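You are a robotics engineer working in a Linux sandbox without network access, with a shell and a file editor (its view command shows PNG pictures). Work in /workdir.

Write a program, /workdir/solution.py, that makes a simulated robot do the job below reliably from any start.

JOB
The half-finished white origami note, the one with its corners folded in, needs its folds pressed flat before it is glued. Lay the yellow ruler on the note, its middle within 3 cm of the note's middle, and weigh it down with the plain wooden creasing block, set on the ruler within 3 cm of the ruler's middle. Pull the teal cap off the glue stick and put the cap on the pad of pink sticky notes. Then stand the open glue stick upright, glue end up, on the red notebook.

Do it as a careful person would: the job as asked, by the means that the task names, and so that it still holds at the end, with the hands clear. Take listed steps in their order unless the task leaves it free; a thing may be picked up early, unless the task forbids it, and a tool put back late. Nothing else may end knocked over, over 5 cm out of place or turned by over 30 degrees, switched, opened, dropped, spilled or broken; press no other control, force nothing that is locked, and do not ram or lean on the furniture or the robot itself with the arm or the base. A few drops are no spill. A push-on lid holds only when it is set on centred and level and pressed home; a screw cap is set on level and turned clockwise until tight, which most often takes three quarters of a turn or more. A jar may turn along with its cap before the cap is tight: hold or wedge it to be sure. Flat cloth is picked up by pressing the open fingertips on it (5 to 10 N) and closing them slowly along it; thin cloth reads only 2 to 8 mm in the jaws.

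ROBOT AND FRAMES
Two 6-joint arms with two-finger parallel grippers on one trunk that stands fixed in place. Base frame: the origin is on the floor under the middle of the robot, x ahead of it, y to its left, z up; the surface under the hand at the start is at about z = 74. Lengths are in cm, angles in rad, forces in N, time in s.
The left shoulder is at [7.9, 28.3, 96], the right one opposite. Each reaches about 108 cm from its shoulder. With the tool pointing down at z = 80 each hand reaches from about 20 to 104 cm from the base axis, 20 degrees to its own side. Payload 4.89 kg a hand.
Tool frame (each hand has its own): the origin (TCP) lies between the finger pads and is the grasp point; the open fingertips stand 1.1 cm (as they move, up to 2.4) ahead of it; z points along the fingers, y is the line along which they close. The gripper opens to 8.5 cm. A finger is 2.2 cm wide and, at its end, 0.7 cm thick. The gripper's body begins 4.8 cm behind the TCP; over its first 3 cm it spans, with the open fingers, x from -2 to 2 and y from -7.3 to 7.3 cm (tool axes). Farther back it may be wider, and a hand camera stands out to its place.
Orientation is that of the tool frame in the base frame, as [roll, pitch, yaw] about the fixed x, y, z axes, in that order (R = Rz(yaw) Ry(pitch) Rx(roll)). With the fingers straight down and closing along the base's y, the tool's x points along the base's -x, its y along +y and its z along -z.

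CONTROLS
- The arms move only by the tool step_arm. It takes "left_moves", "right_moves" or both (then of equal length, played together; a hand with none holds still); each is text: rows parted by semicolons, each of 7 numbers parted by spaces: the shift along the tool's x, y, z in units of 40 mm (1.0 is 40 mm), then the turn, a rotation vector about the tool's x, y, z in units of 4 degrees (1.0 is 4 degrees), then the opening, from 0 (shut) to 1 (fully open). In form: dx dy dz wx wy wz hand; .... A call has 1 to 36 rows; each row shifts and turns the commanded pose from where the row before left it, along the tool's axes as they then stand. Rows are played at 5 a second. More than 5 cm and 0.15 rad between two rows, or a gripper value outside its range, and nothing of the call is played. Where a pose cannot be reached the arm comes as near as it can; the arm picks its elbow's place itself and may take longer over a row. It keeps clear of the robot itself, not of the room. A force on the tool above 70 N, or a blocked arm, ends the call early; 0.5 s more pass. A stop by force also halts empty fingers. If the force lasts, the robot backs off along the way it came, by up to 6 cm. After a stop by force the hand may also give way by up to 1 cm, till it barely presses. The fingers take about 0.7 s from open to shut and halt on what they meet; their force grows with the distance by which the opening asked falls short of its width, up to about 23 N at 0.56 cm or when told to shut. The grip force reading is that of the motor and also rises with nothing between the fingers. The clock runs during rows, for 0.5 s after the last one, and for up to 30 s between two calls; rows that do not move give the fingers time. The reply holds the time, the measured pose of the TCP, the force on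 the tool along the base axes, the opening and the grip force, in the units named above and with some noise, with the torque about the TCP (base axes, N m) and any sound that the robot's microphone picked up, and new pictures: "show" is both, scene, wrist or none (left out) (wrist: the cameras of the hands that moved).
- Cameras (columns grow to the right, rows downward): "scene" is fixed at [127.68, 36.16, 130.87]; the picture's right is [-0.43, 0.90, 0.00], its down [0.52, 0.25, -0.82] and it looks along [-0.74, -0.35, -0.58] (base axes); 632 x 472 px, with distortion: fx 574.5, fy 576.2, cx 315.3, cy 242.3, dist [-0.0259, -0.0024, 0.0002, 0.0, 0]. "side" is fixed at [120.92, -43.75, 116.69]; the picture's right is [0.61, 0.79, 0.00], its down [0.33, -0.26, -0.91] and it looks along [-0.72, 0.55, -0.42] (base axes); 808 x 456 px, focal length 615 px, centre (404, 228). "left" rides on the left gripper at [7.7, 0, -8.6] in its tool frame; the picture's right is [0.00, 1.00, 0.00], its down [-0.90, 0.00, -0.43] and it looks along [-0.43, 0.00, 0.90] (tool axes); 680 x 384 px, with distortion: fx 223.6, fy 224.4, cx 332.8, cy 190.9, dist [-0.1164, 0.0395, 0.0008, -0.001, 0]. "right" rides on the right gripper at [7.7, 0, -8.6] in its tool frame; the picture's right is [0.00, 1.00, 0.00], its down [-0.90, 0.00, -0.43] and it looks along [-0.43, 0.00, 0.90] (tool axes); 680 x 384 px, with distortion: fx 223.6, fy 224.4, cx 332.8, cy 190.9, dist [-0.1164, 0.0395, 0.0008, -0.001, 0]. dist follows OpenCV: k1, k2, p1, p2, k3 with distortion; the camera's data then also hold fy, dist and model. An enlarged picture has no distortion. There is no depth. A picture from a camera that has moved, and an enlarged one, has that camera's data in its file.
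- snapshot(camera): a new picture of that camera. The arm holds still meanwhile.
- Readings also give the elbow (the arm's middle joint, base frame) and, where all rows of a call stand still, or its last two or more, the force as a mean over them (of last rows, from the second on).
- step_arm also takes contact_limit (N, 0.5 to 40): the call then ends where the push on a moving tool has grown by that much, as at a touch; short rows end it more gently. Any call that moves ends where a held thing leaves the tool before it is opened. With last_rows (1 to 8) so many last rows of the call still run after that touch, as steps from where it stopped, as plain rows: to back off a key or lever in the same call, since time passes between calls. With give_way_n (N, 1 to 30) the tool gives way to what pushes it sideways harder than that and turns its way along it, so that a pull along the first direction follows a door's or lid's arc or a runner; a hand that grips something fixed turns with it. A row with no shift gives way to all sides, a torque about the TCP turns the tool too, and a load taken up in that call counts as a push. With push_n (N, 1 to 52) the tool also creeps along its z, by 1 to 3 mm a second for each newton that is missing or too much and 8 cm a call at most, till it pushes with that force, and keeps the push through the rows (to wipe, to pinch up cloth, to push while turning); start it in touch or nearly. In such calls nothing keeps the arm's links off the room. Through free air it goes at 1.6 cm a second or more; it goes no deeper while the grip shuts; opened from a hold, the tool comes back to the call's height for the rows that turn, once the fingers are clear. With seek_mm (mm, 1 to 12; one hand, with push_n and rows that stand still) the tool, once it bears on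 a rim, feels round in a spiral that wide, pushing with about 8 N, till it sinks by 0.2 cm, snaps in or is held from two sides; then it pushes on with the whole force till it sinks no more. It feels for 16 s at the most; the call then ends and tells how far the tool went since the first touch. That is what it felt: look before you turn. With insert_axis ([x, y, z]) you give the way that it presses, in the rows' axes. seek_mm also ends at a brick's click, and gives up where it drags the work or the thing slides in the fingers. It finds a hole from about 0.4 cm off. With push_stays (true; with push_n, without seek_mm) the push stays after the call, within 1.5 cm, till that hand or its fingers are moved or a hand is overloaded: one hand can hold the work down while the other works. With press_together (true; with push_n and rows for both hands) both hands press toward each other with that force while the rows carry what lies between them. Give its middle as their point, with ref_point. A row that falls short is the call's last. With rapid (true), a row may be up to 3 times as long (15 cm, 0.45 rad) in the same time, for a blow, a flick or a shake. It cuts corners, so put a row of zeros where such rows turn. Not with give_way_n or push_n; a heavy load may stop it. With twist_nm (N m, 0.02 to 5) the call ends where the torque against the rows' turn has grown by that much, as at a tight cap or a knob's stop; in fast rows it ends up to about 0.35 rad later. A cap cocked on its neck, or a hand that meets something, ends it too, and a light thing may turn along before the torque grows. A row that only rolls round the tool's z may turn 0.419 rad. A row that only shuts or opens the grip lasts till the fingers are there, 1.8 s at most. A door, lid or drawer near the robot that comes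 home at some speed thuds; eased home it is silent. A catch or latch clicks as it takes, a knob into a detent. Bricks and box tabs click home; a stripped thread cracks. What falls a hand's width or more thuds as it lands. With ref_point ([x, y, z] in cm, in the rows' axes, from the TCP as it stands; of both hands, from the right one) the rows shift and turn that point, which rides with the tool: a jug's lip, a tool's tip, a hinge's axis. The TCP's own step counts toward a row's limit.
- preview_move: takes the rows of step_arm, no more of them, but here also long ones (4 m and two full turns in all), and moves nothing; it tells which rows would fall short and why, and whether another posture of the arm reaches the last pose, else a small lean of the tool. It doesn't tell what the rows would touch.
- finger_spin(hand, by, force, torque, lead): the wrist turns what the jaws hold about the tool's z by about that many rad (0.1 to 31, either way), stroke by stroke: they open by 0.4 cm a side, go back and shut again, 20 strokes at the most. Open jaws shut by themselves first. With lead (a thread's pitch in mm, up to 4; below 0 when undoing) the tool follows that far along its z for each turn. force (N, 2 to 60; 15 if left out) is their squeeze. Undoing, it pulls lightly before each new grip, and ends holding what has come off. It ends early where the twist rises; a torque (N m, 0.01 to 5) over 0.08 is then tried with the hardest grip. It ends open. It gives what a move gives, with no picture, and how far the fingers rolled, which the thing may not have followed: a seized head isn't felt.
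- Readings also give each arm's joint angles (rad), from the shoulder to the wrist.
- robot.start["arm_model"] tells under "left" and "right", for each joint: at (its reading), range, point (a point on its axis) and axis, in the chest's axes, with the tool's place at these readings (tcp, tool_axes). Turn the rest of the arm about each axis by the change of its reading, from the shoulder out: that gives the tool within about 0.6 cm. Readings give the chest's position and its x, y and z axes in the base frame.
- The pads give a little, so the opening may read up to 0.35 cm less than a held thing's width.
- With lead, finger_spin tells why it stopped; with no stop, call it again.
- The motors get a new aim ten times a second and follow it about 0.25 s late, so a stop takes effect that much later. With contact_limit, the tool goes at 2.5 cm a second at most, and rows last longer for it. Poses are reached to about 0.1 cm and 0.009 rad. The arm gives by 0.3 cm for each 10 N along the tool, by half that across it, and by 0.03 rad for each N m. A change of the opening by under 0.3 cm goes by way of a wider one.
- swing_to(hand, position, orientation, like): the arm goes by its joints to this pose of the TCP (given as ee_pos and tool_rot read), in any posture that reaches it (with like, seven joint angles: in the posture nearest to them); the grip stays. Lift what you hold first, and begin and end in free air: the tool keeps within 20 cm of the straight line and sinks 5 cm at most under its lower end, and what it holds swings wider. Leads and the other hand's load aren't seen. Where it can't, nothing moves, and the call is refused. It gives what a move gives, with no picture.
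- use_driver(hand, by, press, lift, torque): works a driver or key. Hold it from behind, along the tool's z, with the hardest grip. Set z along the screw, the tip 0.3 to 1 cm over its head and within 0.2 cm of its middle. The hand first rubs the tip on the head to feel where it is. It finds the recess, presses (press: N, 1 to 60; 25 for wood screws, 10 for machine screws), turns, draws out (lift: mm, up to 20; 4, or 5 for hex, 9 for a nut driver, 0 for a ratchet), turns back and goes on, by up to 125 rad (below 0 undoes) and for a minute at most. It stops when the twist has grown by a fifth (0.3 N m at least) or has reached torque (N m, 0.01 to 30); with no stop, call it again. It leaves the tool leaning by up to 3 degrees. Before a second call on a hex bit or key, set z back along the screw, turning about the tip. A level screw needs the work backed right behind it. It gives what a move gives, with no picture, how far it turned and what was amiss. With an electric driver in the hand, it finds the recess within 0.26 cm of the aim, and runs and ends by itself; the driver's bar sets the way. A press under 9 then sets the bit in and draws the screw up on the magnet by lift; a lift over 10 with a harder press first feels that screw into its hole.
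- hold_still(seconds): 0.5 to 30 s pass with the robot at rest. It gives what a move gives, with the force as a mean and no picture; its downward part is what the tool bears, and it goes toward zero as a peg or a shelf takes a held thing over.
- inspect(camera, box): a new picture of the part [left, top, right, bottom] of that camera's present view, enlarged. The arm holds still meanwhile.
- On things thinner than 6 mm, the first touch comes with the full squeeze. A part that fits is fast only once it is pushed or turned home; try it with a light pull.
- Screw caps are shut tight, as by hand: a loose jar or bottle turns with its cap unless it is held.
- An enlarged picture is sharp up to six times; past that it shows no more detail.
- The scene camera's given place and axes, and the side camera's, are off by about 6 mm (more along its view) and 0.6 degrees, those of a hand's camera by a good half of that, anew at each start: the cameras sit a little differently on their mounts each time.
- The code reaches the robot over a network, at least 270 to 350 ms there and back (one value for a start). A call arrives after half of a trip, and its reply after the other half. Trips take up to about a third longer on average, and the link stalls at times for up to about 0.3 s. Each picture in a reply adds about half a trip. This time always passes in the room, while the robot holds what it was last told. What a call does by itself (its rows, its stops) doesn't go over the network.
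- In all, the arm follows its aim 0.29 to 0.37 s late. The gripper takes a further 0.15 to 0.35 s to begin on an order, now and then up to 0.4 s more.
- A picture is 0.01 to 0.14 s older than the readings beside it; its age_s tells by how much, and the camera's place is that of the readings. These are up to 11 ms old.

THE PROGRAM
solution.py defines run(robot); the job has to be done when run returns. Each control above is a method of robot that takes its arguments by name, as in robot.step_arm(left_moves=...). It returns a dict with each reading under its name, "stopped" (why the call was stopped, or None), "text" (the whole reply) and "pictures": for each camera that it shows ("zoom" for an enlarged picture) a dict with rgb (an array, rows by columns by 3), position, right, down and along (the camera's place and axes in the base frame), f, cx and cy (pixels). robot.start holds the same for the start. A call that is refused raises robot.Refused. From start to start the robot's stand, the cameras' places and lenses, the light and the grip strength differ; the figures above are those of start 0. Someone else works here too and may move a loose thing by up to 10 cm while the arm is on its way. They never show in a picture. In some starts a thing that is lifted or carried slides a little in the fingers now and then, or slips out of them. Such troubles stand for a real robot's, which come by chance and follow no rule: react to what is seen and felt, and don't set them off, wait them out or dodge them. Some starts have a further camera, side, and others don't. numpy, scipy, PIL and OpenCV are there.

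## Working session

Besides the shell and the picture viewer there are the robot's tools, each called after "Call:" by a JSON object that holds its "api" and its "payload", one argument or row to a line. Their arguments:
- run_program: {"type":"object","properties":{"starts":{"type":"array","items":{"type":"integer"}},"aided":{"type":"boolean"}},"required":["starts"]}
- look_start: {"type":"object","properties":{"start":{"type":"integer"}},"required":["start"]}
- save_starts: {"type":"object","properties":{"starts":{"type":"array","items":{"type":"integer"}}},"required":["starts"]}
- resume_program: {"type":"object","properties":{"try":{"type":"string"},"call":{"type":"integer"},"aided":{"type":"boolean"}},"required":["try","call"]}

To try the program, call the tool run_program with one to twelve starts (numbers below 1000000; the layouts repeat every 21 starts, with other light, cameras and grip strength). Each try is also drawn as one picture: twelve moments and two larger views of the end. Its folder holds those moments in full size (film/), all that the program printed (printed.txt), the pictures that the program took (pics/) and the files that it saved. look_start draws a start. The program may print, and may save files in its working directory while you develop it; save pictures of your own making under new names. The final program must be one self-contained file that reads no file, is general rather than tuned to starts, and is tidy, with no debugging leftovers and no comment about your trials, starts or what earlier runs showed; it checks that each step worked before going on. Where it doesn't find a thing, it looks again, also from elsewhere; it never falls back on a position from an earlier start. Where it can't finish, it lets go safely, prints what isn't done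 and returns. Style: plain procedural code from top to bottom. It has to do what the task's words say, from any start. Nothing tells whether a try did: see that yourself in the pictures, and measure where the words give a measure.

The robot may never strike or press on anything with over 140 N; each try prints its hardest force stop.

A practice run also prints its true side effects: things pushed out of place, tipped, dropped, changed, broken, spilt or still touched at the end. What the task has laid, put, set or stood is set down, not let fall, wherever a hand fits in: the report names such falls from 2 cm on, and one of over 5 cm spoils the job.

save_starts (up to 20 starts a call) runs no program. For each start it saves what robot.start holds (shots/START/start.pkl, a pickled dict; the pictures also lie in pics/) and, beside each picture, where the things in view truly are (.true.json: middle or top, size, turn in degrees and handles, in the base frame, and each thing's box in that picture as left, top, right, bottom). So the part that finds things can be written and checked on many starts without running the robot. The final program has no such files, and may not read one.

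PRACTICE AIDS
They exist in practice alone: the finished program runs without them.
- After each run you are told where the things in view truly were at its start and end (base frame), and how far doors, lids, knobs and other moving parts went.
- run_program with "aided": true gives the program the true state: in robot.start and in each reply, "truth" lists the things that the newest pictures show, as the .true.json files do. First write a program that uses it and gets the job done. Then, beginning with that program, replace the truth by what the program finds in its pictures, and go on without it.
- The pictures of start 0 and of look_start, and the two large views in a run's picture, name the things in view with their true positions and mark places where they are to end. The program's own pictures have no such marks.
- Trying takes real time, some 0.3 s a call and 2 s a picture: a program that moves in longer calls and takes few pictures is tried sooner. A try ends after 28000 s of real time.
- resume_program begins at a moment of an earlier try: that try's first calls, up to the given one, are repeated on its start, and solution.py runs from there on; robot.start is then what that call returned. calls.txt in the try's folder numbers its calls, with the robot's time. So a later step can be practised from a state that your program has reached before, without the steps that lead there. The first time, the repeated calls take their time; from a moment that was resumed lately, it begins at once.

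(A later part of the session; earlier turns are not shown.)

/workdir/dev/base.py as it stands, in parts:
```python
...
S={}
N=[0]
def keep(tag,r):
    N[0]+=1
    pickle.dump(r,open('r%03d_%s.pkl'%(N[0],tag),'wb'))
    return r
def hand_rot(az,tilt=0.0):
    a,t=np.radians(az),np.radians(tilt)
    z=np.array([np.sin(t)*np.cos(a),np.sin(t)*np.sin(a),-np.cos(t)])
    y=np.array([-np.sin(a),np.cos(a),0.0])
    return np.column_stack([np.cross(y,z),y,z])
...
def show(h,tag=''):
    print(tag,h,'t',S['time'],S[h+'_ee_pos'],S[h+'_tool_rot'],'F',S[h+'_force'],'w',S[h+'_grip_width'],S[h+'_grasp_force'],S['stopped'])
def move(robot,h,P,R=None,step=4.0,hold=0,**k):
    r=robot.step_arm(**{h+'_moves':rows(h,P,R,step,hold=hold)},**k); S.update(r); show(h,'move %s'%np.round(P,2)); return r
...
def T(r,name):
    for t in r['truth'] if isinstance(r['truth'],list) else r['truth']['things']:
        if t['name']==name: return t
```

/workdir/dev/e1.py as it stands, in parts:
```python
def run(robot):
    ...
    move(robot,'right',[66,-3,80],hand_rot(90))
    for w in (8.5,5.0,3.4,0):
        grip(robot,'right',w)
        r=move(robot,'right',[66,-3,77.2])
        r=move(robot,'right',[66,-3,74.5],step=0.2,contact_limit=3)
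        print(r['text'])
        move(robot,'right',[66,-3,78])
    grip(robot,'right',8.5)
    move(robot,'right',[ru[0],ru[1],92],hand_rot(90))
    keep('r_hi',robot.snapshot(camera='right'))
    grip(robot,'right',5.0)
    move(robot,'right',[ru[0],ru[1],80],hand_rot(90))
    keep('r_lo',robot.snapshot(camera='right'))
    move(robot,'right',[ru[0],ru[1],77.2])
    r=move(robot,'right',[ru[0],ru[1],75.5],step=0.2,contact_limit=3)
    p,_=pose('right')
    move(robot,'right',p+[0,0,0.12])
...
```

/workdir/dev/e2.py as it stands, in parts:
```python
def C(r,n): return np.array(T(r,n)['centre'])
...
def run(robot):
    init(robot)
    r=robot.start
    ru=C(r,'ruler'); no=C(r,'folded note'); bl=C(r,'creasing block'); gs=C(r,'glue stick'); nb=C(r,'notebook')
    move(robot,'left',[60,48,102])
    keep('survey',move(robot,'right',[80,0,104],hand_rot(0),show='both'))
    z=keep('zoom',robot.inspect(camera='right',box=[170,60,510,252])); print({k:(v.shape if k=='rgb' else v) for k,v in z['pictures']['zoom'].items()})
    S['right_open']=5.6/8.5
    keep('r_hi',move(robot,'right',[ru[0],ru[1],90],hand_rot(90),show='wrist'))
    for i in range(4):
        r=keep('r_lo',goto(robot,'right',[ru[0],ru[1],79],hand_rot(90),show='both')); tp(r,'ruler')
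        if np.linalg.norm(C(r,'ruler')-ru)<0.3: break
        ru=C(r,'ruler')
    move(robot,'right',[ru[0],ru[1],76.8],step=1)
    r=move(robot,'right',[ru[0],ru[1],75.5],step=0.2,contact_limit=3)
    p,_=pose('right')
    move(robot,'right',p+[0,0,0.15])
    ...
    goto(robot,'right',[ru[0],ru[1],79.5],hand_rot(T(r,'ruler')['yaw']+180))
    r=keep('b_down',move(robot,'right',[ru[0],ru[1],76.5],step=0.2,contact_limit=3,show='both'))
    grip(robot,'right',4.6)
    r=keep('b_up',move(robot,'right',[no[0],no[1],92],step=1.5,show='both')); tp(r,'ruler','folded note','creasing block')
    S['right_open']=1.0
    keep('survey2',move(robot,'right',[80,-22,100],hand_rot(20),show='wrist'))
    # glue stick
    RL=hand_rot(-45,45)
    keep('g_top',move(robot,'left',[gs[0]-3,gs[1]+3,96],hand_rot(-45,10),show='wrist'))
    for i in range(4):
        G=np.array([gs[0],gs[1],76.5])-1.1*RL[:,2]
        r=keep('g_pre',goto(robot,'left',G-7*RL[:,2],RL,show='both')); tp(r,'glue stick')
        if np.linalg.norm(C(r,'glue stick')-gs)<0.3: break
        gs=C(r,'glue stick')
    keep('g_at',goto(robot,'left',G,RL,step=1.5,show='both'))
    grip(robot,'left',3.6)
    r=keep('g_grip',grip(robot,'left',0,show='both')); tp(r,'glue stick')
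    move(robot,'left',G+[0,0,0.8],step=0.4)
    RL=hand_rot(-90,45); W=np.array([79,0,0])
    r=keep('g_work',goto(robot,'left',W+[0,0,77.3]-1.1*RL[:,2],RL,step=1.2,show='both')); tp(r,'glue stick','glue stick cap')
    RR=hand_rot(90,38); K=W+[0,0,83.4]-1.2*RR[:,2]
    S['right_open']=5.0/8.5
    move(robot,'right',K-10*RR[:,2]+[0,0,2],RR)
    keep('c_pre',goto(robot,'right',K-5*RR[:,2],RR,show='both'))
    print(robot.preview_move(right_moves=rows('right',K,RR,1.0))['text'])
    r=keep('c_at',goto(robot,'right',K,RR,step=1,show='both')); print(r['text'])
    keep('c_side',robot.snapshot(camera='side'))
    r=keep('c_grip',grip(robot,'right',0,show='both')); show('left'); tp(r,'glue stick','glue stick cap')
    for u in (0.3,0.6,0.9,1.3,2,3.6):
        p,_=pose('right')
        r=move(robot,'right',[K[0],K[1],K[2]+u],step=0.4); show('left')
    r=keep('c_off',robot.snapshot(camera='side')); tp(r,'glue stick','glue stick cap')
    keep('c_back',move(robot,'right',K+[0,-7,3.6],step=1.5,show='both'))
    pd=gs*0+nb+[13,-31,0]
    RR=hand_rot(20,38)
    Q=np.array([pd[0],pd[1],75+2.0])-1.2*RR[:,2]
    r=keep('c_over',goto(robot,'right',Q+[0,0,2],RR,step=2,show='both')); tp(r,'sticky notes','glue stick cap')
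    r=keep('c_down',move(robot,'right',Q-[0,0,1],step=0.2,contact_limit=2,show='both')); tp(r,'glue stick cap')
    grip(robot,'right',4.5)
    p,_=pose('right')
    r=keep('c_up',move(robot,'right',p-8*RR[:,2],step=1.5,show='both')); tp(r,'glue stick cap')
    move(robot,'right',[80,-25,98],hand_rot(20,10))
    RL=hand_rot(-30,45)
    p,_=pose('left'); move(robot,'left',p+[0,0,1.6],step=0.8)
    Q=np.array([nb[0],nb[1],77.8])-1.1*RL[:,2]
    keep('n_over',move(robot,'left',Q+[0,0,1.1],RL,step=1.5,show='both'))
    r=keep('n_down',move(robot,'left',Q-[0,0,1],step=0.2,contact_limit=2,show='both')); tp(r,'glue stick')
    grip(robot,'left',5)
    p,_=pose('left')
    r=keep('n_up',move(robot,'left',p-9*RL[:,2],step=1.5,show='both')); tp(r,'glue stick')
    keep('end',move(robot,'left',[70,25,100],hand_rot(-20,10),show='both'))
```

Call:
{"api": "run_program", "payload": {
  "starts": [0],
  "aided": true
}}

```text
start 0: the program ran to its end; ended at 142 s after 68 calls; force stops 0; side effects: none; picture: runs/003_start0/film.png
truly, at the start (base frame, cm): ruler middle [60.5, 18.9, 74.1], turned -90.0 degrees; folded note middle [77.1, -22.0, 74.4]; creasing block middle [75.0, 2.0, 75.2], turned -90.0 degrees; glue stick middle [88.0, 0.0, 78.5], turned -90.0 degrees; notebook middle [82.0, 18.0, 74.6], turned -90.0 degrees; glue stick cap middle [88.0, 0.0, 82.2], turned -90.0 degrees; origami square middle [65.5, 57.0, 74.0]; origami square middle [83.0, 58.5, 74.0]; sticky notes middle [95.0, -13.0, 74.5], turned -90.0 degrees; hole punch lever middle [104.8, 30.0, 79.5], turned to -0.0 degrees (shut 0.0, open 27.0); pencil middle [102.9, -36.1, 82.7], turned -89.0 degrees; embosser lever middle [104.4, 44.4, 78.8], turned to -0.0 degrees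 (shut 0.0, open 18.0); colored pencil middle [102.9, -36.9, 82.6], turned -90.0 degrees; colored pencil middle [102.9, -37.7, 82.7], turned -91.0 degrees; pencil pot middle [101.0, -36.9, 78.8], turned -90.0 degrees; hole punch middle [103.7, 29.9, 76.2], turned -84.0 degrees
truly, at the end (base frame, cm): ruler middle [77.3, -22.1, 74.2], turned -60.0 degrees; folded note middle [77.1, -22.0, 74.1]; creasing block middle [77.1, -22.3, 75.6], turned -60.0 degrees; glue stick middle [81.8, 18.1, 79.8], turned -75.0 degrees; notebook middle [82.0, 18.0, 74.6], turned -90.0 degrees; glue stick cap middle [94.9, -13.0, 76.5], turned 155.0 degrees; pencil middle [102.9, -36.1, 82.7], turned -89.0 degrees; colored pencil middle [102.9, -36.9, 82.6], turned -90.0 degrees; sticky notes middle [95.0, -13.0, 74.5], turned -90.0 degrees; colored pencil middle [102.9, -37.7, 82.7], turned -91.0 degrees; pencil pot middle [101.0, -36.9, 78.8], turned -90.0 degrees; eraser middle [101.3, -41.3, 74.9], turned -34.0 degrees; tape roll middle [102.8, -46.0, 78.3], turned -20.0 degrees; tape dispenser middle [103.2, -46.2, 76.8], turned -20.0 degrees; pen cap middle [99.6, -49.1, 74.5], turned -158.0 degrees; hole punch lever middle [104.8, 30.0, 79.5], turned to -0.0 degrees (shut 0.0, open 27.0)
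truly, parts that move: hole punch lever turns from 0 (shut) to 27 (open) degrees: -0 at the start, -0 to -0 on the way, -0 at the end; embosser lever turns from 0 (shut) to 18 (open) degrees: -0 at the start, -0 to -0 on the way, -0 at the end; crayon case lid turns from 0 (shut) to 115 (open) degrees: -0 at the start, -0 to -0 on the way, -0 at the end
0.2] w 2.48 22.2 None
move [ 94.31 -13.25  79.95] right t 116.7 [94.22, -13.3, 80.19] [3.142, 0.669, -2.791] F [-0.4, 0.6, -0.3] w 2.48 22.5 None
move [ 94.31 -13.25  79.95] right t 117.9 [94.33, -13.25, 79.84] [-3.14, 0.66, -2.791] F [0.0, 0.3, -0.2] w 2.48 22.8 None
    sticky notes {'centre': [95.0, -13.0, 74.5], 'size': [7.6, 7.6, 1.0], 'yaw': -90.0, 'tilt': 0, 'foot_top_z': [74.0, 75.0]}
    glue stick cap {'centre': [95.0, -13.0, 78.4], 'size': [2.5, 2.5, 3.1], 'yaw': 155.0, 'tilt': 0, 'foot_top_z': [76.9, 80.0]}
move [ 94.31 -13.25  76.95] right t 121.5 [94.28, -13.18, 77.96] [-3.14, 0.66, -2.791] F [-0.3, -0.9, 0.7] w 2.48 22.0 stopped in row 12 (right hand): the force on the tool changed by as much as was asked; the commanded pose now lies on the row's line, as far along as the tool got
    glue stick cap {'centre': [94.9, -12.9, 76.5], 'size': [2.5, 2.5, 3.1], 'yaw': 155.0, 'tilt': 0, 'foot_top_z': [75.0, 78.1]}
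grip 4.5 right t 123.6 [94.28, -13.18, 77.96] [-3.14, 0.66, -2.791] F [0.2, 0.6, 0.2] w 4.48 0.0 None
move [ 89.65 -14.86  84.26] right t 125.7 [89.76, -14.94, 84.22] [-3.14, 0.66, -2.791] F [0.2, 0.2, -1.5] w 4.48 0.0 None
    glue stick cap {'centre': [94.9, -13.0, 76.5], 'size': [2.5, 2.5, 3.1], 'yaw': 155.0, 'tilt': 0, 'foot_top_z': [75.0, 78.1]}
move [ 80 -25  98] right t 128.0 [79.75, -25.03, 98.15] [3.138, 0.178, -2.792] F [-0.3, 0.1, 0.0] w 4.48 0.1 None
move [78.99  0.71 79.61] left t 129.4 [79.12, 0.63, 79.66] [-3.142, 0.785, 1.569] F [-0.3, 0.1, -0.3] w 2.41 22.7 None
move [81.33 18.39 79.68] left t 132.7 [81.46, 18.34, 79.43] [-3.137, 0.789, 2.618] F [0.0, 0.1, 0.0] w 2.41 22.5 None
move [81.33 18.39 77.58] left t 135.5 [81.21, 18.43, 78.58] [-3.138, 0.789, 2.616] F [-0.8, -1.0, 0.6] w 2.41 23.1 stopped in row 8 (left hand): the force on the tool changed by as much as was asked; the commanded pose now lies on the row's line, as far along as the tool got
    glue stick {'centre': [81.8, 18.1, 79.8], 'size': [2.5, 2.5, 9.0], 'yaw': -75.0, 'tilt': 0, 'foot_top_z': [75.3, 84.3]}
grip 5.0 left t 137.6 [81.21, 18.43, 78.58] [-3.138, 0.789, 2.616] F [-0.3, 0.4, -0.4] w 4.98 0.0 None
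move [75.7  21.61 84.94] left t 139.8 [75.66, 21.6, 85.02] [-3.138, 0.789, 2.616] F [-0.1, -0.6, -0.1] w 4.98 0.1 None
    glue stick {'centre': [81.8, 18.1, 79.8], 'size': [2.5, 2.5, 9.0], 'yaw': -75.0, 'tilt': 0, 'foot_top_z': [75.3, 84.3]}
move [ 70  25 100] left t 142.0 [69.91, 24.81, 100.26] [3.138, 0.173, 2.793] F [-1.0, -0.9, -0.3] w 4.98 0.0 None
```

```bash
cd /workdir; cut -c1-200 runs/003_start0/printed.txt | grep -v -E '^(left|right|chest|time)' | head -110
```

```text
move [ 60  48 102] left t 1.7 [59.67, 47.78, 102.03] [-3.14, 0.003, -3.141] F [-0.3, -0.1, -0.4] w 8.53 0.1 None
move [ 80   0 104] right t 3.9 [79.98, 0.06, 103.95] [-3.14, 0.0, 3.142] F [0.1, 0.0, -0.1] w 8.52 0.1 None
{'position': array([ 72.38,   0.06, 112.59]), 'right': array([-0.,  1., -0.]), 'down': array([0.9 , 0.  , 0.43]), 'along': array([ 0.43, -0.  , -0.9 ]), 'f': 410.9, 'cx': 323.7, 'cy': 263.5, 'age_s': 
move [60.5 18.9 90. ] right t 8.2 [60.47, 18.92, 90.07] [3.138, 0.004, -1.571] F [-0.7, 0.7, 0.5] w 5.66 0.2 None
move [60.5 18.9 79. ] right t 9.9 [60.63, 18.86, 79.09] [-3.138, -0.002, -1.571] F [0.3, 0.4, 0.2] w 5.66 0.0 None
move [60.5 18.9 79. ] right t 11.1 [60.49, 18.88, 79.0] [-3.138, 0.0, -1.571] F [0.0, 0.3, -0.9] w 5.6 0.0 None
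    ruler {'centre': [60.5, 18.9, 74.1], 'size': [31.2, 3.4, 0.3], 'yaw': -90.0, 'tilt': 0, 'foot_top_z': [74.0, 74.3]}
move [60.5 18.9 76.8] right t 13.0 [60.39, 18.96, 76.73] [-3.138, 0.0, -1.571] F [0.4, 0.0, 0.2] w 5.6 0.1 None
move [60.5 18.9 75.5] right t 15.2 [60.53, 18.9, 75.98] [-3.14, 0.0, -1.571] F [0.1, 0.5, -0.4] w 5.7 0.0 stopped in row 7 (right hand): the force on the tool changed by as much as was asked; the comm
move [60.53 18.9  76.13] right t 16.4 [60.56, 19.02, 76.08] [-3.138, 0.0, -1.571] F [-0.2, -0.4, -1.1] w 5.7 0.0 None
grip 4.2 right t 18.2 [60.54, 19.04, 76.22] [-3.14, 0.0, -1.571] F [-0.2, 0.2, 1.9] w 4.26 0.5 None
grip 0.0 right t 20.1 [60.56, 19.02, 76.34] [-3.14, 0.0, -1.571] F [-0.8, 0.6, 5.3] w 3.39 22.4 None
    ruler {'centre': [60.6, 18.8, 74.1], 'size': [31.2, 3.4, 0.3], 'yaw': -90.0, 'tilt': 0, 'foot_top_z': [74.0, 74.3]}
move [60.53 18.9  79.48] right t 22.4 [60.5, 18.84, 79.27] [3.141, 0.0, -1.57] F [-1.0, 0.4, -0.1] w 3.39 22.8 None
    ruler {'centre': [60.5, 18.6, 77.1], 'size': [31.2, 3.4, 0.3], 'yaw': -90.0, 'tilt': 0, 'foot_top_z': [76.9, 77.3]}
move [ 77.1 -22.   80. ] right t 28.3 [77.28, -22.12, 80.01] [3.142, -0.004, -1.055] F [0.1, -0.8, -0.6] w 3.39 23.0 None
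    ruler {'centre': [77.4, -22.3, 77.8], 'size': [31.2, 3.4, 0.3], 'yaw': -60.0, 'tilt': 0, 'foot_top_z': [77.6, 78.1]}
    folded note {'centre': [77.1, -22.0, 74.4], 'corners': [[89.4, -31.0, 74.1], [75.3, -6.9, 74.1], [70.5, -9.7, 74.0], [70.0, -29.9, 74.1]], 'top_z': 76.1}
move [ 77.1 -22.   78. ] right t 30.2 [76.88, -21.95, 77.86] [3.142, -0.004, -1.055] F [-0.8, 0.4, -0.1] w 3.39 22.8 None
move [ 77.1 -22.   75.5] right t 33.0 [77.06, -21.97, 76.46] [3.142, -0.004, -1.055] F [0.3, -0.3, 0.5] w 3.39 23.1 stopped in row 10 (right hand): the force on the tool changed by as much as was aske
    ruler {'centre': [77.2, -22.2, 74.3], 'size': [31.2, 3.4, 0.3], 'yaw': -60.0, 'tilt': 0, 'foot_top_z': [74.1, 74.5]}
    folded note {'centre': [77.1, -22.0, 74.1], 'corners': [[89.5, -30.9, 74.2], [75.3, -6.8, 74.2], [70.6, -9.6, 74.0], [70.1, -29.9, 74.3]], 'top_z': 74.5}
grip 4.0 right t 35.5 [77.06, -21.98, 76.46] [-3.14, 0.005, -1.054] F [-0.4, -0.2, -0.6] w 4.01 0.1 None
move [ 77.1 -22.   90. ] right t 38.5 [76.98, -22.08, 90.14] [-3.14, 0.005, -1.054] F [0.1, -0.2, 0.0] w 4.01 0.1 None
    ruler {'centre': [77.2, -22.2, 74.2], 'size': [31.2, 3.4, 0.3], 'yaw': -60.0, 'tilt': 0, 'foot_top_z': [74.1, 74.4]}
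    folded note {'centre': [77.1, -22.0, 74.1], 'corners': [[89.5, -30.9, 74.2], [75.3, -6.8, 74.1], [70.6, -9.6, 74.0], [70.1, -29.9, 74.3]], 'top_z': 74.5}
move [75.  2. 89.] right t 41.2 [74.88, 2.42, 88.59] [-3.141, -0.005, -1.563] F [-0.8, 0.4, 0.5] w 6.51 0.1 None
move [75.  2. 81.] right t 42.7 [75.06, 1.6, 81.14] [3.14, 0.004, -1.574] F [-0.5, 0.4, 0.8] w 6.51 0.0 None
move [75.  2. 81.] right t 43.9 [75.08, 2.06, 80.99] [-3.141, 0.002, -1.574] F [0.1, -0.3, -0.2] w 6.51 0.1 None
    creasing block {'centre': [75.0, 2.0, 75.2], 'size': [8.5, 3.4, 2.4], 'yaw': -90.0, 'tilt': 0, 'foot_top_z': [74.0, 76.4]}
move [75.  2. 77.] right t 45.7 [74.81, 2.0, 77.0] [3.14, 0.002, -1.574] F [1.0, 0.9, 0.5] w 6.51 0.2 None
grip 0.0 right t 48.7 [74.85, 1.98, 77.06] [3.14, 0.002, -1.574] F [0.5, 0.1, 2.3] w 3.14 22.4 None
move [75.   2.  80.5] right t 50.6 [74.99, 2.05, 80.46] [-3.141, 0.002, -1.574] F [0.8, -0.5, -0.6] w 3.07 21.4 None
move [ 77.1 -22.   80.5] right t 54.2 [77.19, -22.07, 80.43] [3.138, -0.007, -1.047] F [0.3, -0.7, -0.2] w 3.07 21.2 None
    ruler {'centre': [77.2, -22.2, 74.2], 'size': [31.2, 3.4, 0.3], 'yaw': -60.0, 'tilt': 0, 'foot_top_z': [74.1, 74.4]}
move [ 77.2 -22.2  79.5] right t 55.7 [77.21, -22.12, 79.61] [-3.135, 0.0, -1.045] F [0.0, 0.0, -0.9] w 3.07 21.7 None
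move [ 77.2 -22.2  79.5] right t 56.9 [77.19, -22.12, 79.58] [3.14, 0.0, -1.046] F [0.1, -0.1, -0.5] w 3.07 22.1 None
move [ 77.2 -22.2  76.5] right t 60.4 [77.33, -22.24, 77.52] [3.14, 0.002, -1.046] F [-0.5, 0.2, 0.7] w 3.07 21.0 stopped in row 14 (right hand): the force on the tool changed by as much as was asked;
grip 4.6 right t 62.5 [77.28, -22.16, 77.52] [3.14, 0.002, -1.047] F [0.0, 0.0, -0.4] w 4.62 0.1 None
move [ 77.1 -22.   92. ] right t 65.4 [76.92, -21.97, 91.87] [3.14, 0.0, -1.046] F [-1.1, -0.2, 0.6] w 4.62 0.0 None
    ruler {'centre': [77.3, -22.1, 74.2], 'size': [31.2, 3.4, 0.3], 'yaw': -60.0, 'tilt': 0, 'foot_top_z': [74.1, 74.4]}
    folded note {'centre': [77.1, -22.0, 74.1], 'corners': [[89.5, -30.9, 74.2], [75.3, -6.8, 74.2], [70.6, -9.6, 74.0], [70.1, -29.9, 74.3]], 'top_z': 74.5}
    creasing block {'centre': [77.1, -22.3, 75.6], 'size': [8.5, 3.4, 2.4], 'yaw': -60.0, 'tilt': 0, 'foot_top_z': [74.4, 76.8]}
move [ 80 -22 100] right t 69.5 [80.25, -22.11, 100.16] [-3.14, -0.002, -2.794] F [0.0, 0.0, -0.1] w 8.46 0.0 None
move [85.  3. 96.] left t 73.5 [85.13, 2.91, 96.05] [-3.138, 0.173, 2.358] F [-0.1, -0.4, -0.3] w 8.53 0.1 None
move [83.95  4.05 82.23] left t 75.6 [83.91, 4.03, 82.26] [3.136, 0.784, 2.353] F [-0.2, -0.6, -0.2] w 8.53 0.0 None
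move [83.95  4.05 82.23] left t 76.8 [83.96, 4.2, 82.16] [3.138, 0.784, 2.354] F [0.5, -0.3, -0.7] w 8.53 0.0 None
    glue stick {'centre': [88.0, 0.0, 78.5], 'size': [2.5, 2.5, 9.0], 'yaw': -90.0, 'tilt': 0, 'foot_top_z': [74.0, 83.0]}
move [87.45  0.55 77.28] left t 79.1 [87.25, 0.51, 77.27] [-3.14, 0.79, 2.356] F [0.3, 0.3, 0.3] w 8.53 0.1 None
move [87.45  0.55 77.28] left t 80.2 [87.48, 0.52, 77.29] [-3.14, 0.792, 2.356] F [0.8, 0.6, 0.2] w 8.53 0.1 None
grip 3.6 left t 82.5 [87.54, 0.45, 77.26] [3.142, 0.789, 2.356] F [0.0, 0.4, -0.3] w 3.54 0.0 None
grip 0.0 left t 84.3 [87.54, 0.45, 77.25] [3.142, 0.789, 2.356] F [0.2, 0.2, -0.6] w 2.41 23.1 None
    glue stick {'centre': [88.0, 0.0, 78.5], 'size': [2.5, 2.5, 9.0], 'yaw': -90.0, 'tilt': 0, 'foot_top_z': [74.0, 83.0]}
move [87.45  0.55 78.08] left t 86.1 [87.46, 0.62, 78.13] [3.142, 0.789, 2.356] F [-0.7, -0.3, 0.2] w 2.41 22.8 None
move [79.    0.78 78.08] left t 88.7 [79.08, 0.89, 78.07] [-3.142, 0.785, 1.569] F [0.1, 0.1, -1.2] w 2.41 22.8 None
move [79.    0.78 78.08] left t 89.8 [79.0, 0.71, 77.98] [-3.142, 0.785, 1.569] F [-0.2, 0.0, -0.2] w 2.41 23.0 None
    glue stick {'centre': [79.0, 0.0, 79.2], 'size': [2.5, 2.5, 9.0], 'yaw': -135.0, 'tilt': 0, 'foot_top_z': [74.7, 83.7]}
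    glue stick cap {'centre': [79.0, 0.0, 82.9], 'size': [2.5, 2.5, 3.1], 'yaw': -135.0, 'tilt': 0, 'foot_top_z': [81.3, 84.4]}
move [79.   -6.9  94.23] right t 93.3 [78.9, -6.8, 94.15] [-3.14, 0.669, -1.574] F [0.6, -0.8, 0.6] w 4.99 0.1 None
move [79.   -3.82 88.29] right t 94.7 [79.17, -3.72, 88.44] [3.133, 0.665, -1.571] F [-0.1, -0.1, 0.3] w 4.99 0.1 None
move [79.   -3.82 88.29] right t 95.8 [78.9, -3.89, 88.22] [-3.135, 0.661, -1.571] F [0.1, -0.5, 0.7] w 4.99 0.0 None
every row is in reach
move [79.   -0.74 84.35] right t 98.5 [78.89, -0.92, 84.39] [-3.136, 0.659, -1.564] F [0.1, 1.6, 0.3] w 4.99 0.2 None
move [79.   -0.74 84.35] right t 99.6 [79.0, -0.65, 84.3] [3.131, 0.665, -1.572] F [-0.2, -0.1, 0.0] w 4.99 0.0 None
grip 0.0 right t 102.4 [79.01, -0.65, 84.32] [3.133, 0.665, -1.576] F [-0.5, 0.5, 0.0] w 2.48 23.1 None
 left t 102.4 [79.0, 0.71, 77.98] [-3.142, 0.785, 1.569] F [0.2, 0.8, 0.3] w 2.41 22.1 None
    glue stick {'centre': [79.0, 0.0, 79.2], 'size': [2.5, 2.5, 9.0], 'yaw': -135.0, 'tilt': 0, 'foot_top_z': [74.7, 83.7]}
    glue stick cap {'centre': [79.0, 0.0, 82.9], 'size': [2.5, 2.5, 3.1], 'yaw': -135.0, 'tilt': 0, 'foot_top_z': [81.3, 84.4]}
move [79.   -0.74 84.65] right t 103.8 [78.91, -0.78, 84.51] [3.136, 0.665, -1.574] F [4.5, 2.3, -5.4] w 2.48 22.7 None
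 left t 103.8 [78.92, 0.6, 78.21] [3.134, 0.786, 1.562] F [-3.1, -2.2, 4.7] w 2.41 22.6 None
move [79.   -0.74 84.95] right t 105.2 [78.98, -0.75, 84.69] [3.135, 0.663, -1.576] F [2.3, 2.3, -7.9] w 2.48 23.1 None
 left t 105.2 [78.96, 0.64, 78.37] [3.136, 0.787, 1.564] F [-2.2, -2.2, 8.1] w 2.41 23.0 None
move [79.   -0.74 85.25] right t 106.6 [79.03, -0.7, 85.55] [3.133, 0.665, -1.576] F [0.1, -0.3, -0.1] w 2.48 22.9 None
 left t 106.6 [78.98, 0.72, 78.0] [3.141, 0.785, 1.569] F [-0.4, 1.1, -1.6] w 2.41 22.8 None
move [79.   -0.74 85.65] right t 107.7 [79.01, -0.66, 85.67] [3.133, 0.665, -1.576] F [0.1, -0.4, 0.0] w 2.48 22.8 None
 left t 107.7 [78.99, 0.73, 78.01] [3.141, 0.785, 1.569] F [0.1, 0.0, 0.1] w 2.41 23.1 None
move [79.   -0.74 86.35] right t 109.1 [78.94, -0.71, 86.33] [3.133, 0.665, -1.576] F [-0.1, -0.1, -0.4] w 2.48 22.8 None
 left t 109.1 [78.99, 0.73, 78.01] [3.141, 0.785, 1.569] F [0.3, -0.4, -0.5] w 2.41 22.7 None
move [79.   -0.74 87.95] right t 111.0 [79.05, -0.78, 87.96] [3.133, 0.665, -1.576] F [-0.7, -0.1, -0.3] w 2.48 23.1 None
 left t 111.0 [78.99, 0.73, 78.01] [3.141, 0.785, 1.569] F [0.3, 0.4, -0.4] w 2.41 22.3 None
    glue stick {'centre': [79.0, 0.0, 79.2], 'size': [2.5, 2.5, 9.0], 'yaw': -135.0, 'tilt': 0, 'foot_top_z': [74.7, 83.7]}
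    glue stick cap {'centre': [79.0, -0.1, 86.5], 'size': [2.5, 2.5, 3.1], 'yaw': -135.0, 'tilt': 0, 'foot_top_z': [85.0, 88.1]}
move [79.   -7.74 87.95] right t 113.5 [79.0, -7.77, 87.91] [3.133, 0.665, -1.576] F [-0.8, -0.6, -0.2] w 2.48 22.2 None
move [ 94.31 -13.25  79.95] right t 116.7 [94.22, -13.3, 80.19] [3.142, 0.669, -2.791] F [-0.4, 0.6, -0.3] w 2.48 22.5 None
move [ 94.31 -13.25  79.95] right t 117.9 [94.33, -13.25, 79.84] [-3.14, 0.66, -2.791] F [0.0, 0.3, -0.2] w 2.48 22.8 None
    sticky notes {'centre': [95.0, -13.0, 74.5], 'size': [7.6, 7.6, 1.0], 'yaw': -90.0, 'tilt': 0, 'foot_top_z': [74.0, 75.0]}
    glue stick cap {'centre': [95.0, -13.0, 78.4], 'size': [2.5, 2.5, 3.1], 'yaw': 155.0, 'tilt': 0, 'foot_top_z': [76.9, 80.0]}
move [ 94.31 -13.25  76.95] right t 121.5 [94.28, -13.18, 77.96] [-3.14, 0.66, -2.791] F [-0.3, -0.9, 0.7] w 2.48 22.0 stopped in row 12 (right hand): the force on the tool changed by as much as was a
    glue stick cap {'centre': [94.9, -12.9, 76.5], 'size': [2.5, 2.5, 3.1], 'yaw': 155.0, 'tilt': 0, 'foot_top_z': [75.0, 78.1]}
grip 4.5 right t 123.6 [94.28, -13.18, 77.96] [-3.14, 0.66, -2.791] F [0.2, 0.6, 0.2] w 4.48 0.0 None
move [ 89.65 -14.86  84.26] right t 125.7 [89.76, -14.94, 84.22] [-3.14, 0.66, -2.791] F [0.2, 0.2, -1.5] w 4.48 0.0 None
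    glue stick cap {'centre': [94.9, -13.0, 76.5], 'size': [2.5, 2.5, 3.1], 'yaw': 155.0, 'tilt': 0, 'foot_top_z': [75.0, 78.1]}
move [ 80 -25  98] right t 128.0 [79.75, -25.03, 98.15] [3.138, 0.178, -2.792] F [-0.3, 0.1, 0.0] w 4.48 0.1 None
move [78.99  0.71 79.61] left t 129.4 [79.12, 0.63, 79.66] [-3.142, 0.785, 1.569] F [-0.3, 0.1, -0.3] w 2.41 22.7 None
move [81.33 18.39 79.68] left t 132.7 [81.46, 18.34, 79.43] [-3.137, 0.789, 2.618] F [0.0, 0.1, 0.0] w 2.41 22.5 None
move [81.33 18.39 77.58] left t 135.5 [81.21, 18.43, 78.58] [-3.138, 0.789, 2.616] F [-0.8, -1.0, 0.6] w 2.41 23.1 stopped in row 8 (left hand): the force on the tool changed by as much as was asked; 
    glue stick {'centre': [81.8, 18.1, 79.8], 'size': [2.5, 2.5, 9.0], 'yaw': -75.0, 'tilt': 0, 'foot_top_z': [75.3, 84.3]}
grip 5.0 left t 137.6 [81.21, 18.43, 78.58] [-3.138, 0.789, 2.616] F [-0.3, 0.4, -0.4] w 4.98 0.0 None
move [75.7  21.61 84.94] left t 139.8 [75.66, 21.6, 85.02] [-3.138, 0.789, 2.616] F [-0.1, -0.6, -0.1] w 4.98 0.1 None
    glue stick {'centre': [81.8, 18.1, 79.8], 'size': [2.5, 2.5, 9.0], 'yaw': -75.0, 'tilt': 0, 'foot_top_z': [75.3, 84.3]}
move [ 70  25 100] left t 142.0 [69.91, 24.81, 100.26] [3.138, 0.173, 2.793] F [-1.0, -0.9, -0.3] w 4.98 0.0 None
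```

View /workdir/runs/003_start0/film.png

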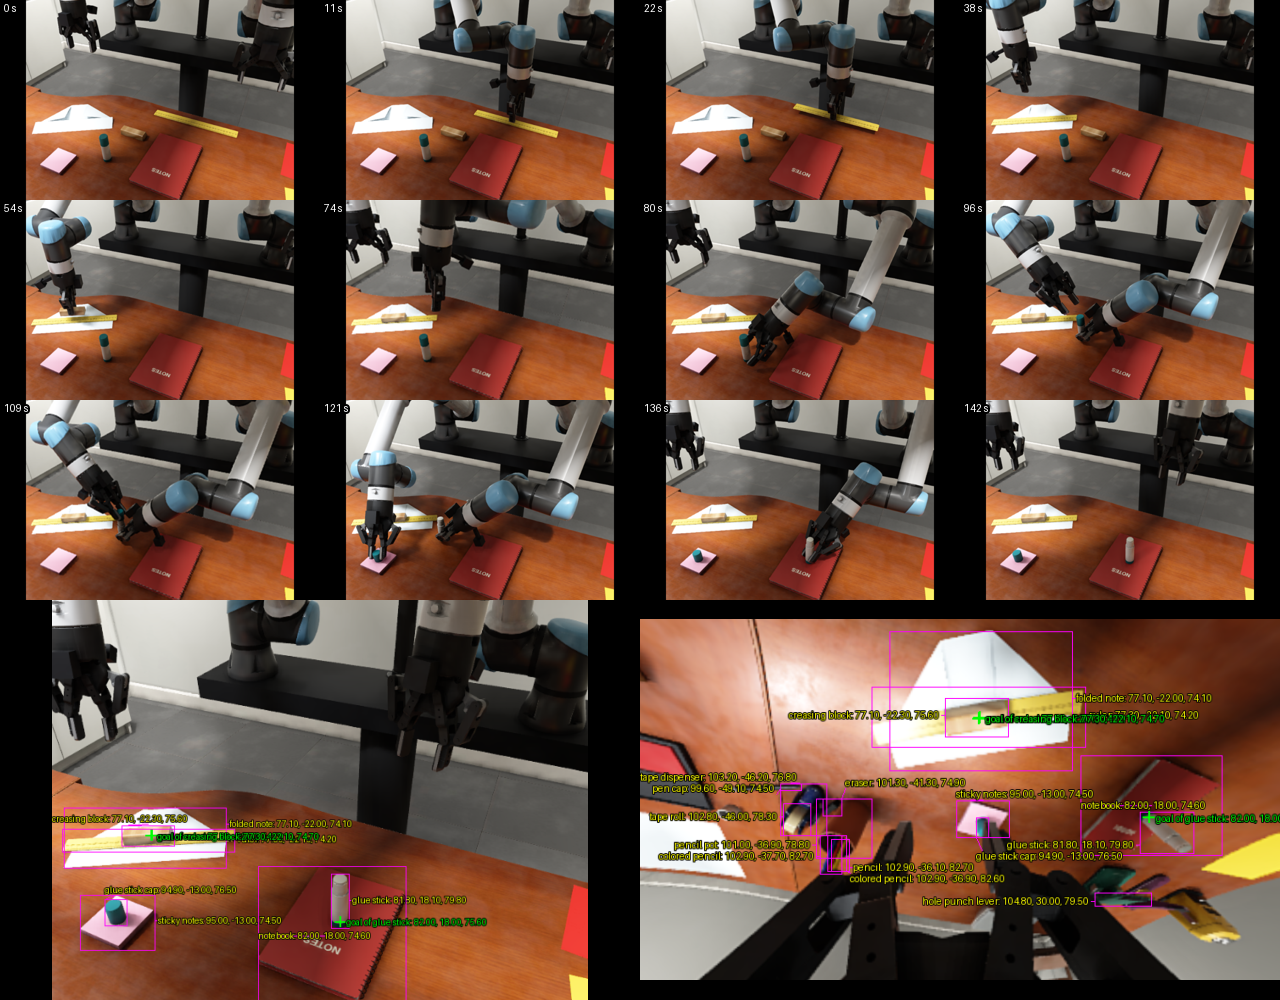

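```bash
cd /workdir; cat > mont.py <<'E'
import sys,pickle,glob,cv2,numpy as np
def mont(ims,cols,out,w=620):
    ims=[cv2.resize(i,(w,int(w*0.565)),interpolation=cv2.INTER_AREA) if i.shape[1]!=w else i for i in ims]
    while len(ims)%cols: ims.append(ims[0]*0)
    cv2.imwrite(out,np.vstack([np.hstack(ims[i:i+cols]) for i in range(0,len(ims),cols)]))
if __name__=='__main__':
    ims=[]
    for f in sorted(glob.glob(sys.argv[1]+'/r0*.pkl')):
        tag=f.split('/')[-1][5:-4]
        if tag not in sys.argv[2:]: continue
        for c,p in pickle.load(open(f,'rb'))['pictures'].items():
            if c!='scene':
                im=p['rgb'][...,::-1].copy();cv2.putText(im,tag+' '+c+str(im.shape[:2]),(5,20),0,.7,(0,255,0),2);ims.append(im)
    mont(ims,3,'v.png')
E
python3 mont.py runs/003_start0 survey zoom r_hi r_lo r_over b_hi b_lo b_over g_top g_pre g_grip g_work c_pre c_side c_over c_up n_over n_up
```

```text
(no output)
```

View /workdir/v.png

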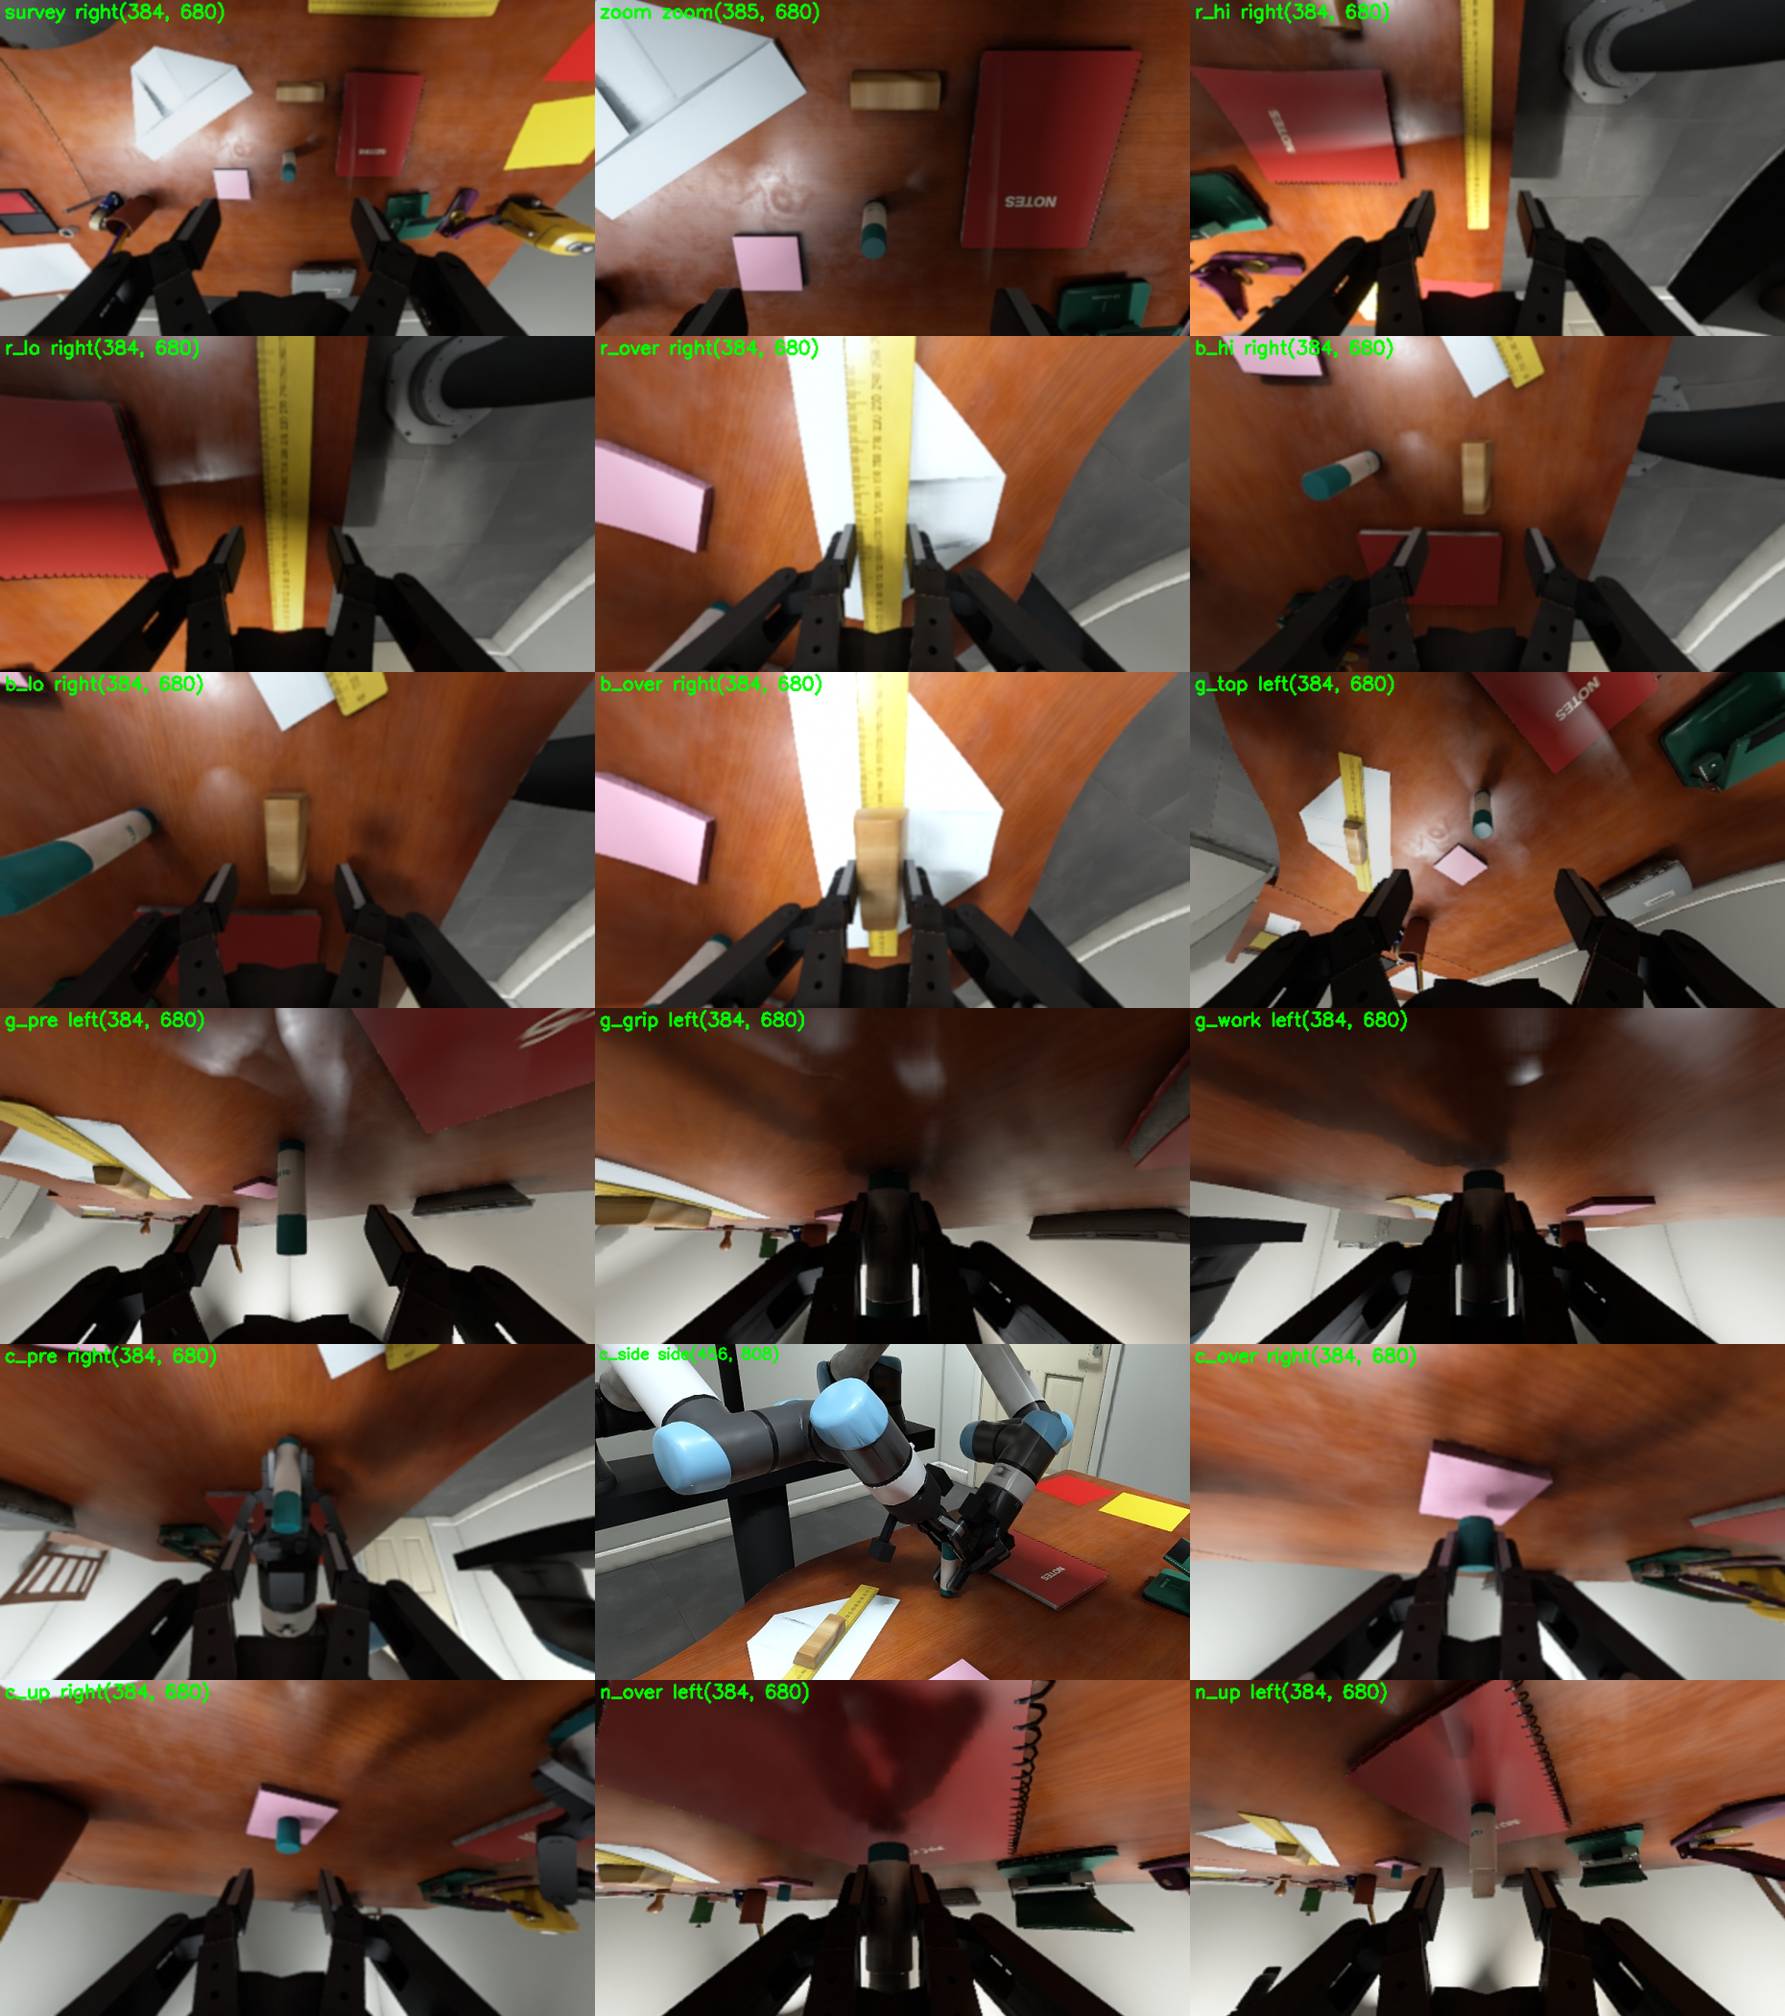

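```bash
cd /workdir; python3 - <<'E'
b=open('dev/base.py').read()
b=b.replace("S={}\n","S={}\nLOG=open('log.txt','w')\ndef print(*a): LOG.write(' '.join(map(str,a))+'\\n'); LOG.flush()\nLAST={}\n")
b=b.replace("""    N[0]+=1
""","""    N[0]+=1
    for t in r.get('truth',[]): LAST[t['name']]=t
    r=dict(r); r['state']={k:v for k,v in S.items() if k not in('pictures','text','truth')}
""")
b=b[:b.index('def T(')]+"def T(r,name): return LAST.get(name)\n"
b=b.replace("S[h+'_grasp_force'],S['stopped'])","S[h+'_grasp_force'],(S['stopped'] or '')[:70],S.get('sound',''))")
open('dev/base.py','w').write(b)
e=open('dev/e2.py').read()
e=e.replace("""    r=robot.start
""","""    r=keep('start',robot.start)
""")
e=e.replace("""    move(robot,'left',[60,48,102])
    keep('survey',move(robot,'right',[80,0,104],hand_rot(0),show='both'))
    z=keep('zoom',robot.inspect(camera='right',box=[170,60,510,252])); print({k:(v.shape if k=='rgb' else v) for k,v in z['pictures']['zoom'].items()})
""","""    keep('surveyL',move(robot,'left',[76,28,104],hand_rot(0),show='wrist'))
    keep('survey',move(robot,'right',[84,-12,104],hand_rot(0),show='wrist'))
    move(robot,'left',[60,48,102])
""")
e=e.replace("show='both'","show='wrist'").replace("    keep('c_side',robot.snapshot(camera='side'))\n","").replace("r=keep('c_off',robot.snapshot(camera='side'))","r=keep('c_off',robot.snapshot(camera='scene'))")
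e=e.replace("; print(r['text'])","").replace("[ru[0],ru[1],90]","[ru[0],ru[1],92]")
e=e.replace("gs[0]-3,gs[1]+3,96],hand_rot(-45,10)","gs[0]-3,gs[1]+3,96],hand_rot(-45,15)").replace("G-7*RL","G-9*RL")
e=e.replace("for u in (0.3,0.6,0.9,1.3,2,3.6)","for u in (1.5,3.6)")
e=e.replace("    pd=gs*0+nb+[13,-31,0]\n","    pd=C(r,'sticky notes')\n").replace("    Q=np.array([nb[0]","    nb=C(r,'notebook')\n    Q=np.array([nb[0]")
e=e.replace("keep('end',move(robot,'left',[70,25,100],hand_rot(-20,10),show='wrist'))","keep('end',move(robot,'left',[80,22,100],hand_rot(-20,10),show='both'))")
open('dev/e3.py','w').write(e)
E
cat dev/base.py dev/e3.py > solution.py; python3 -m py_compile solution.py
```

```text
(no output)
```

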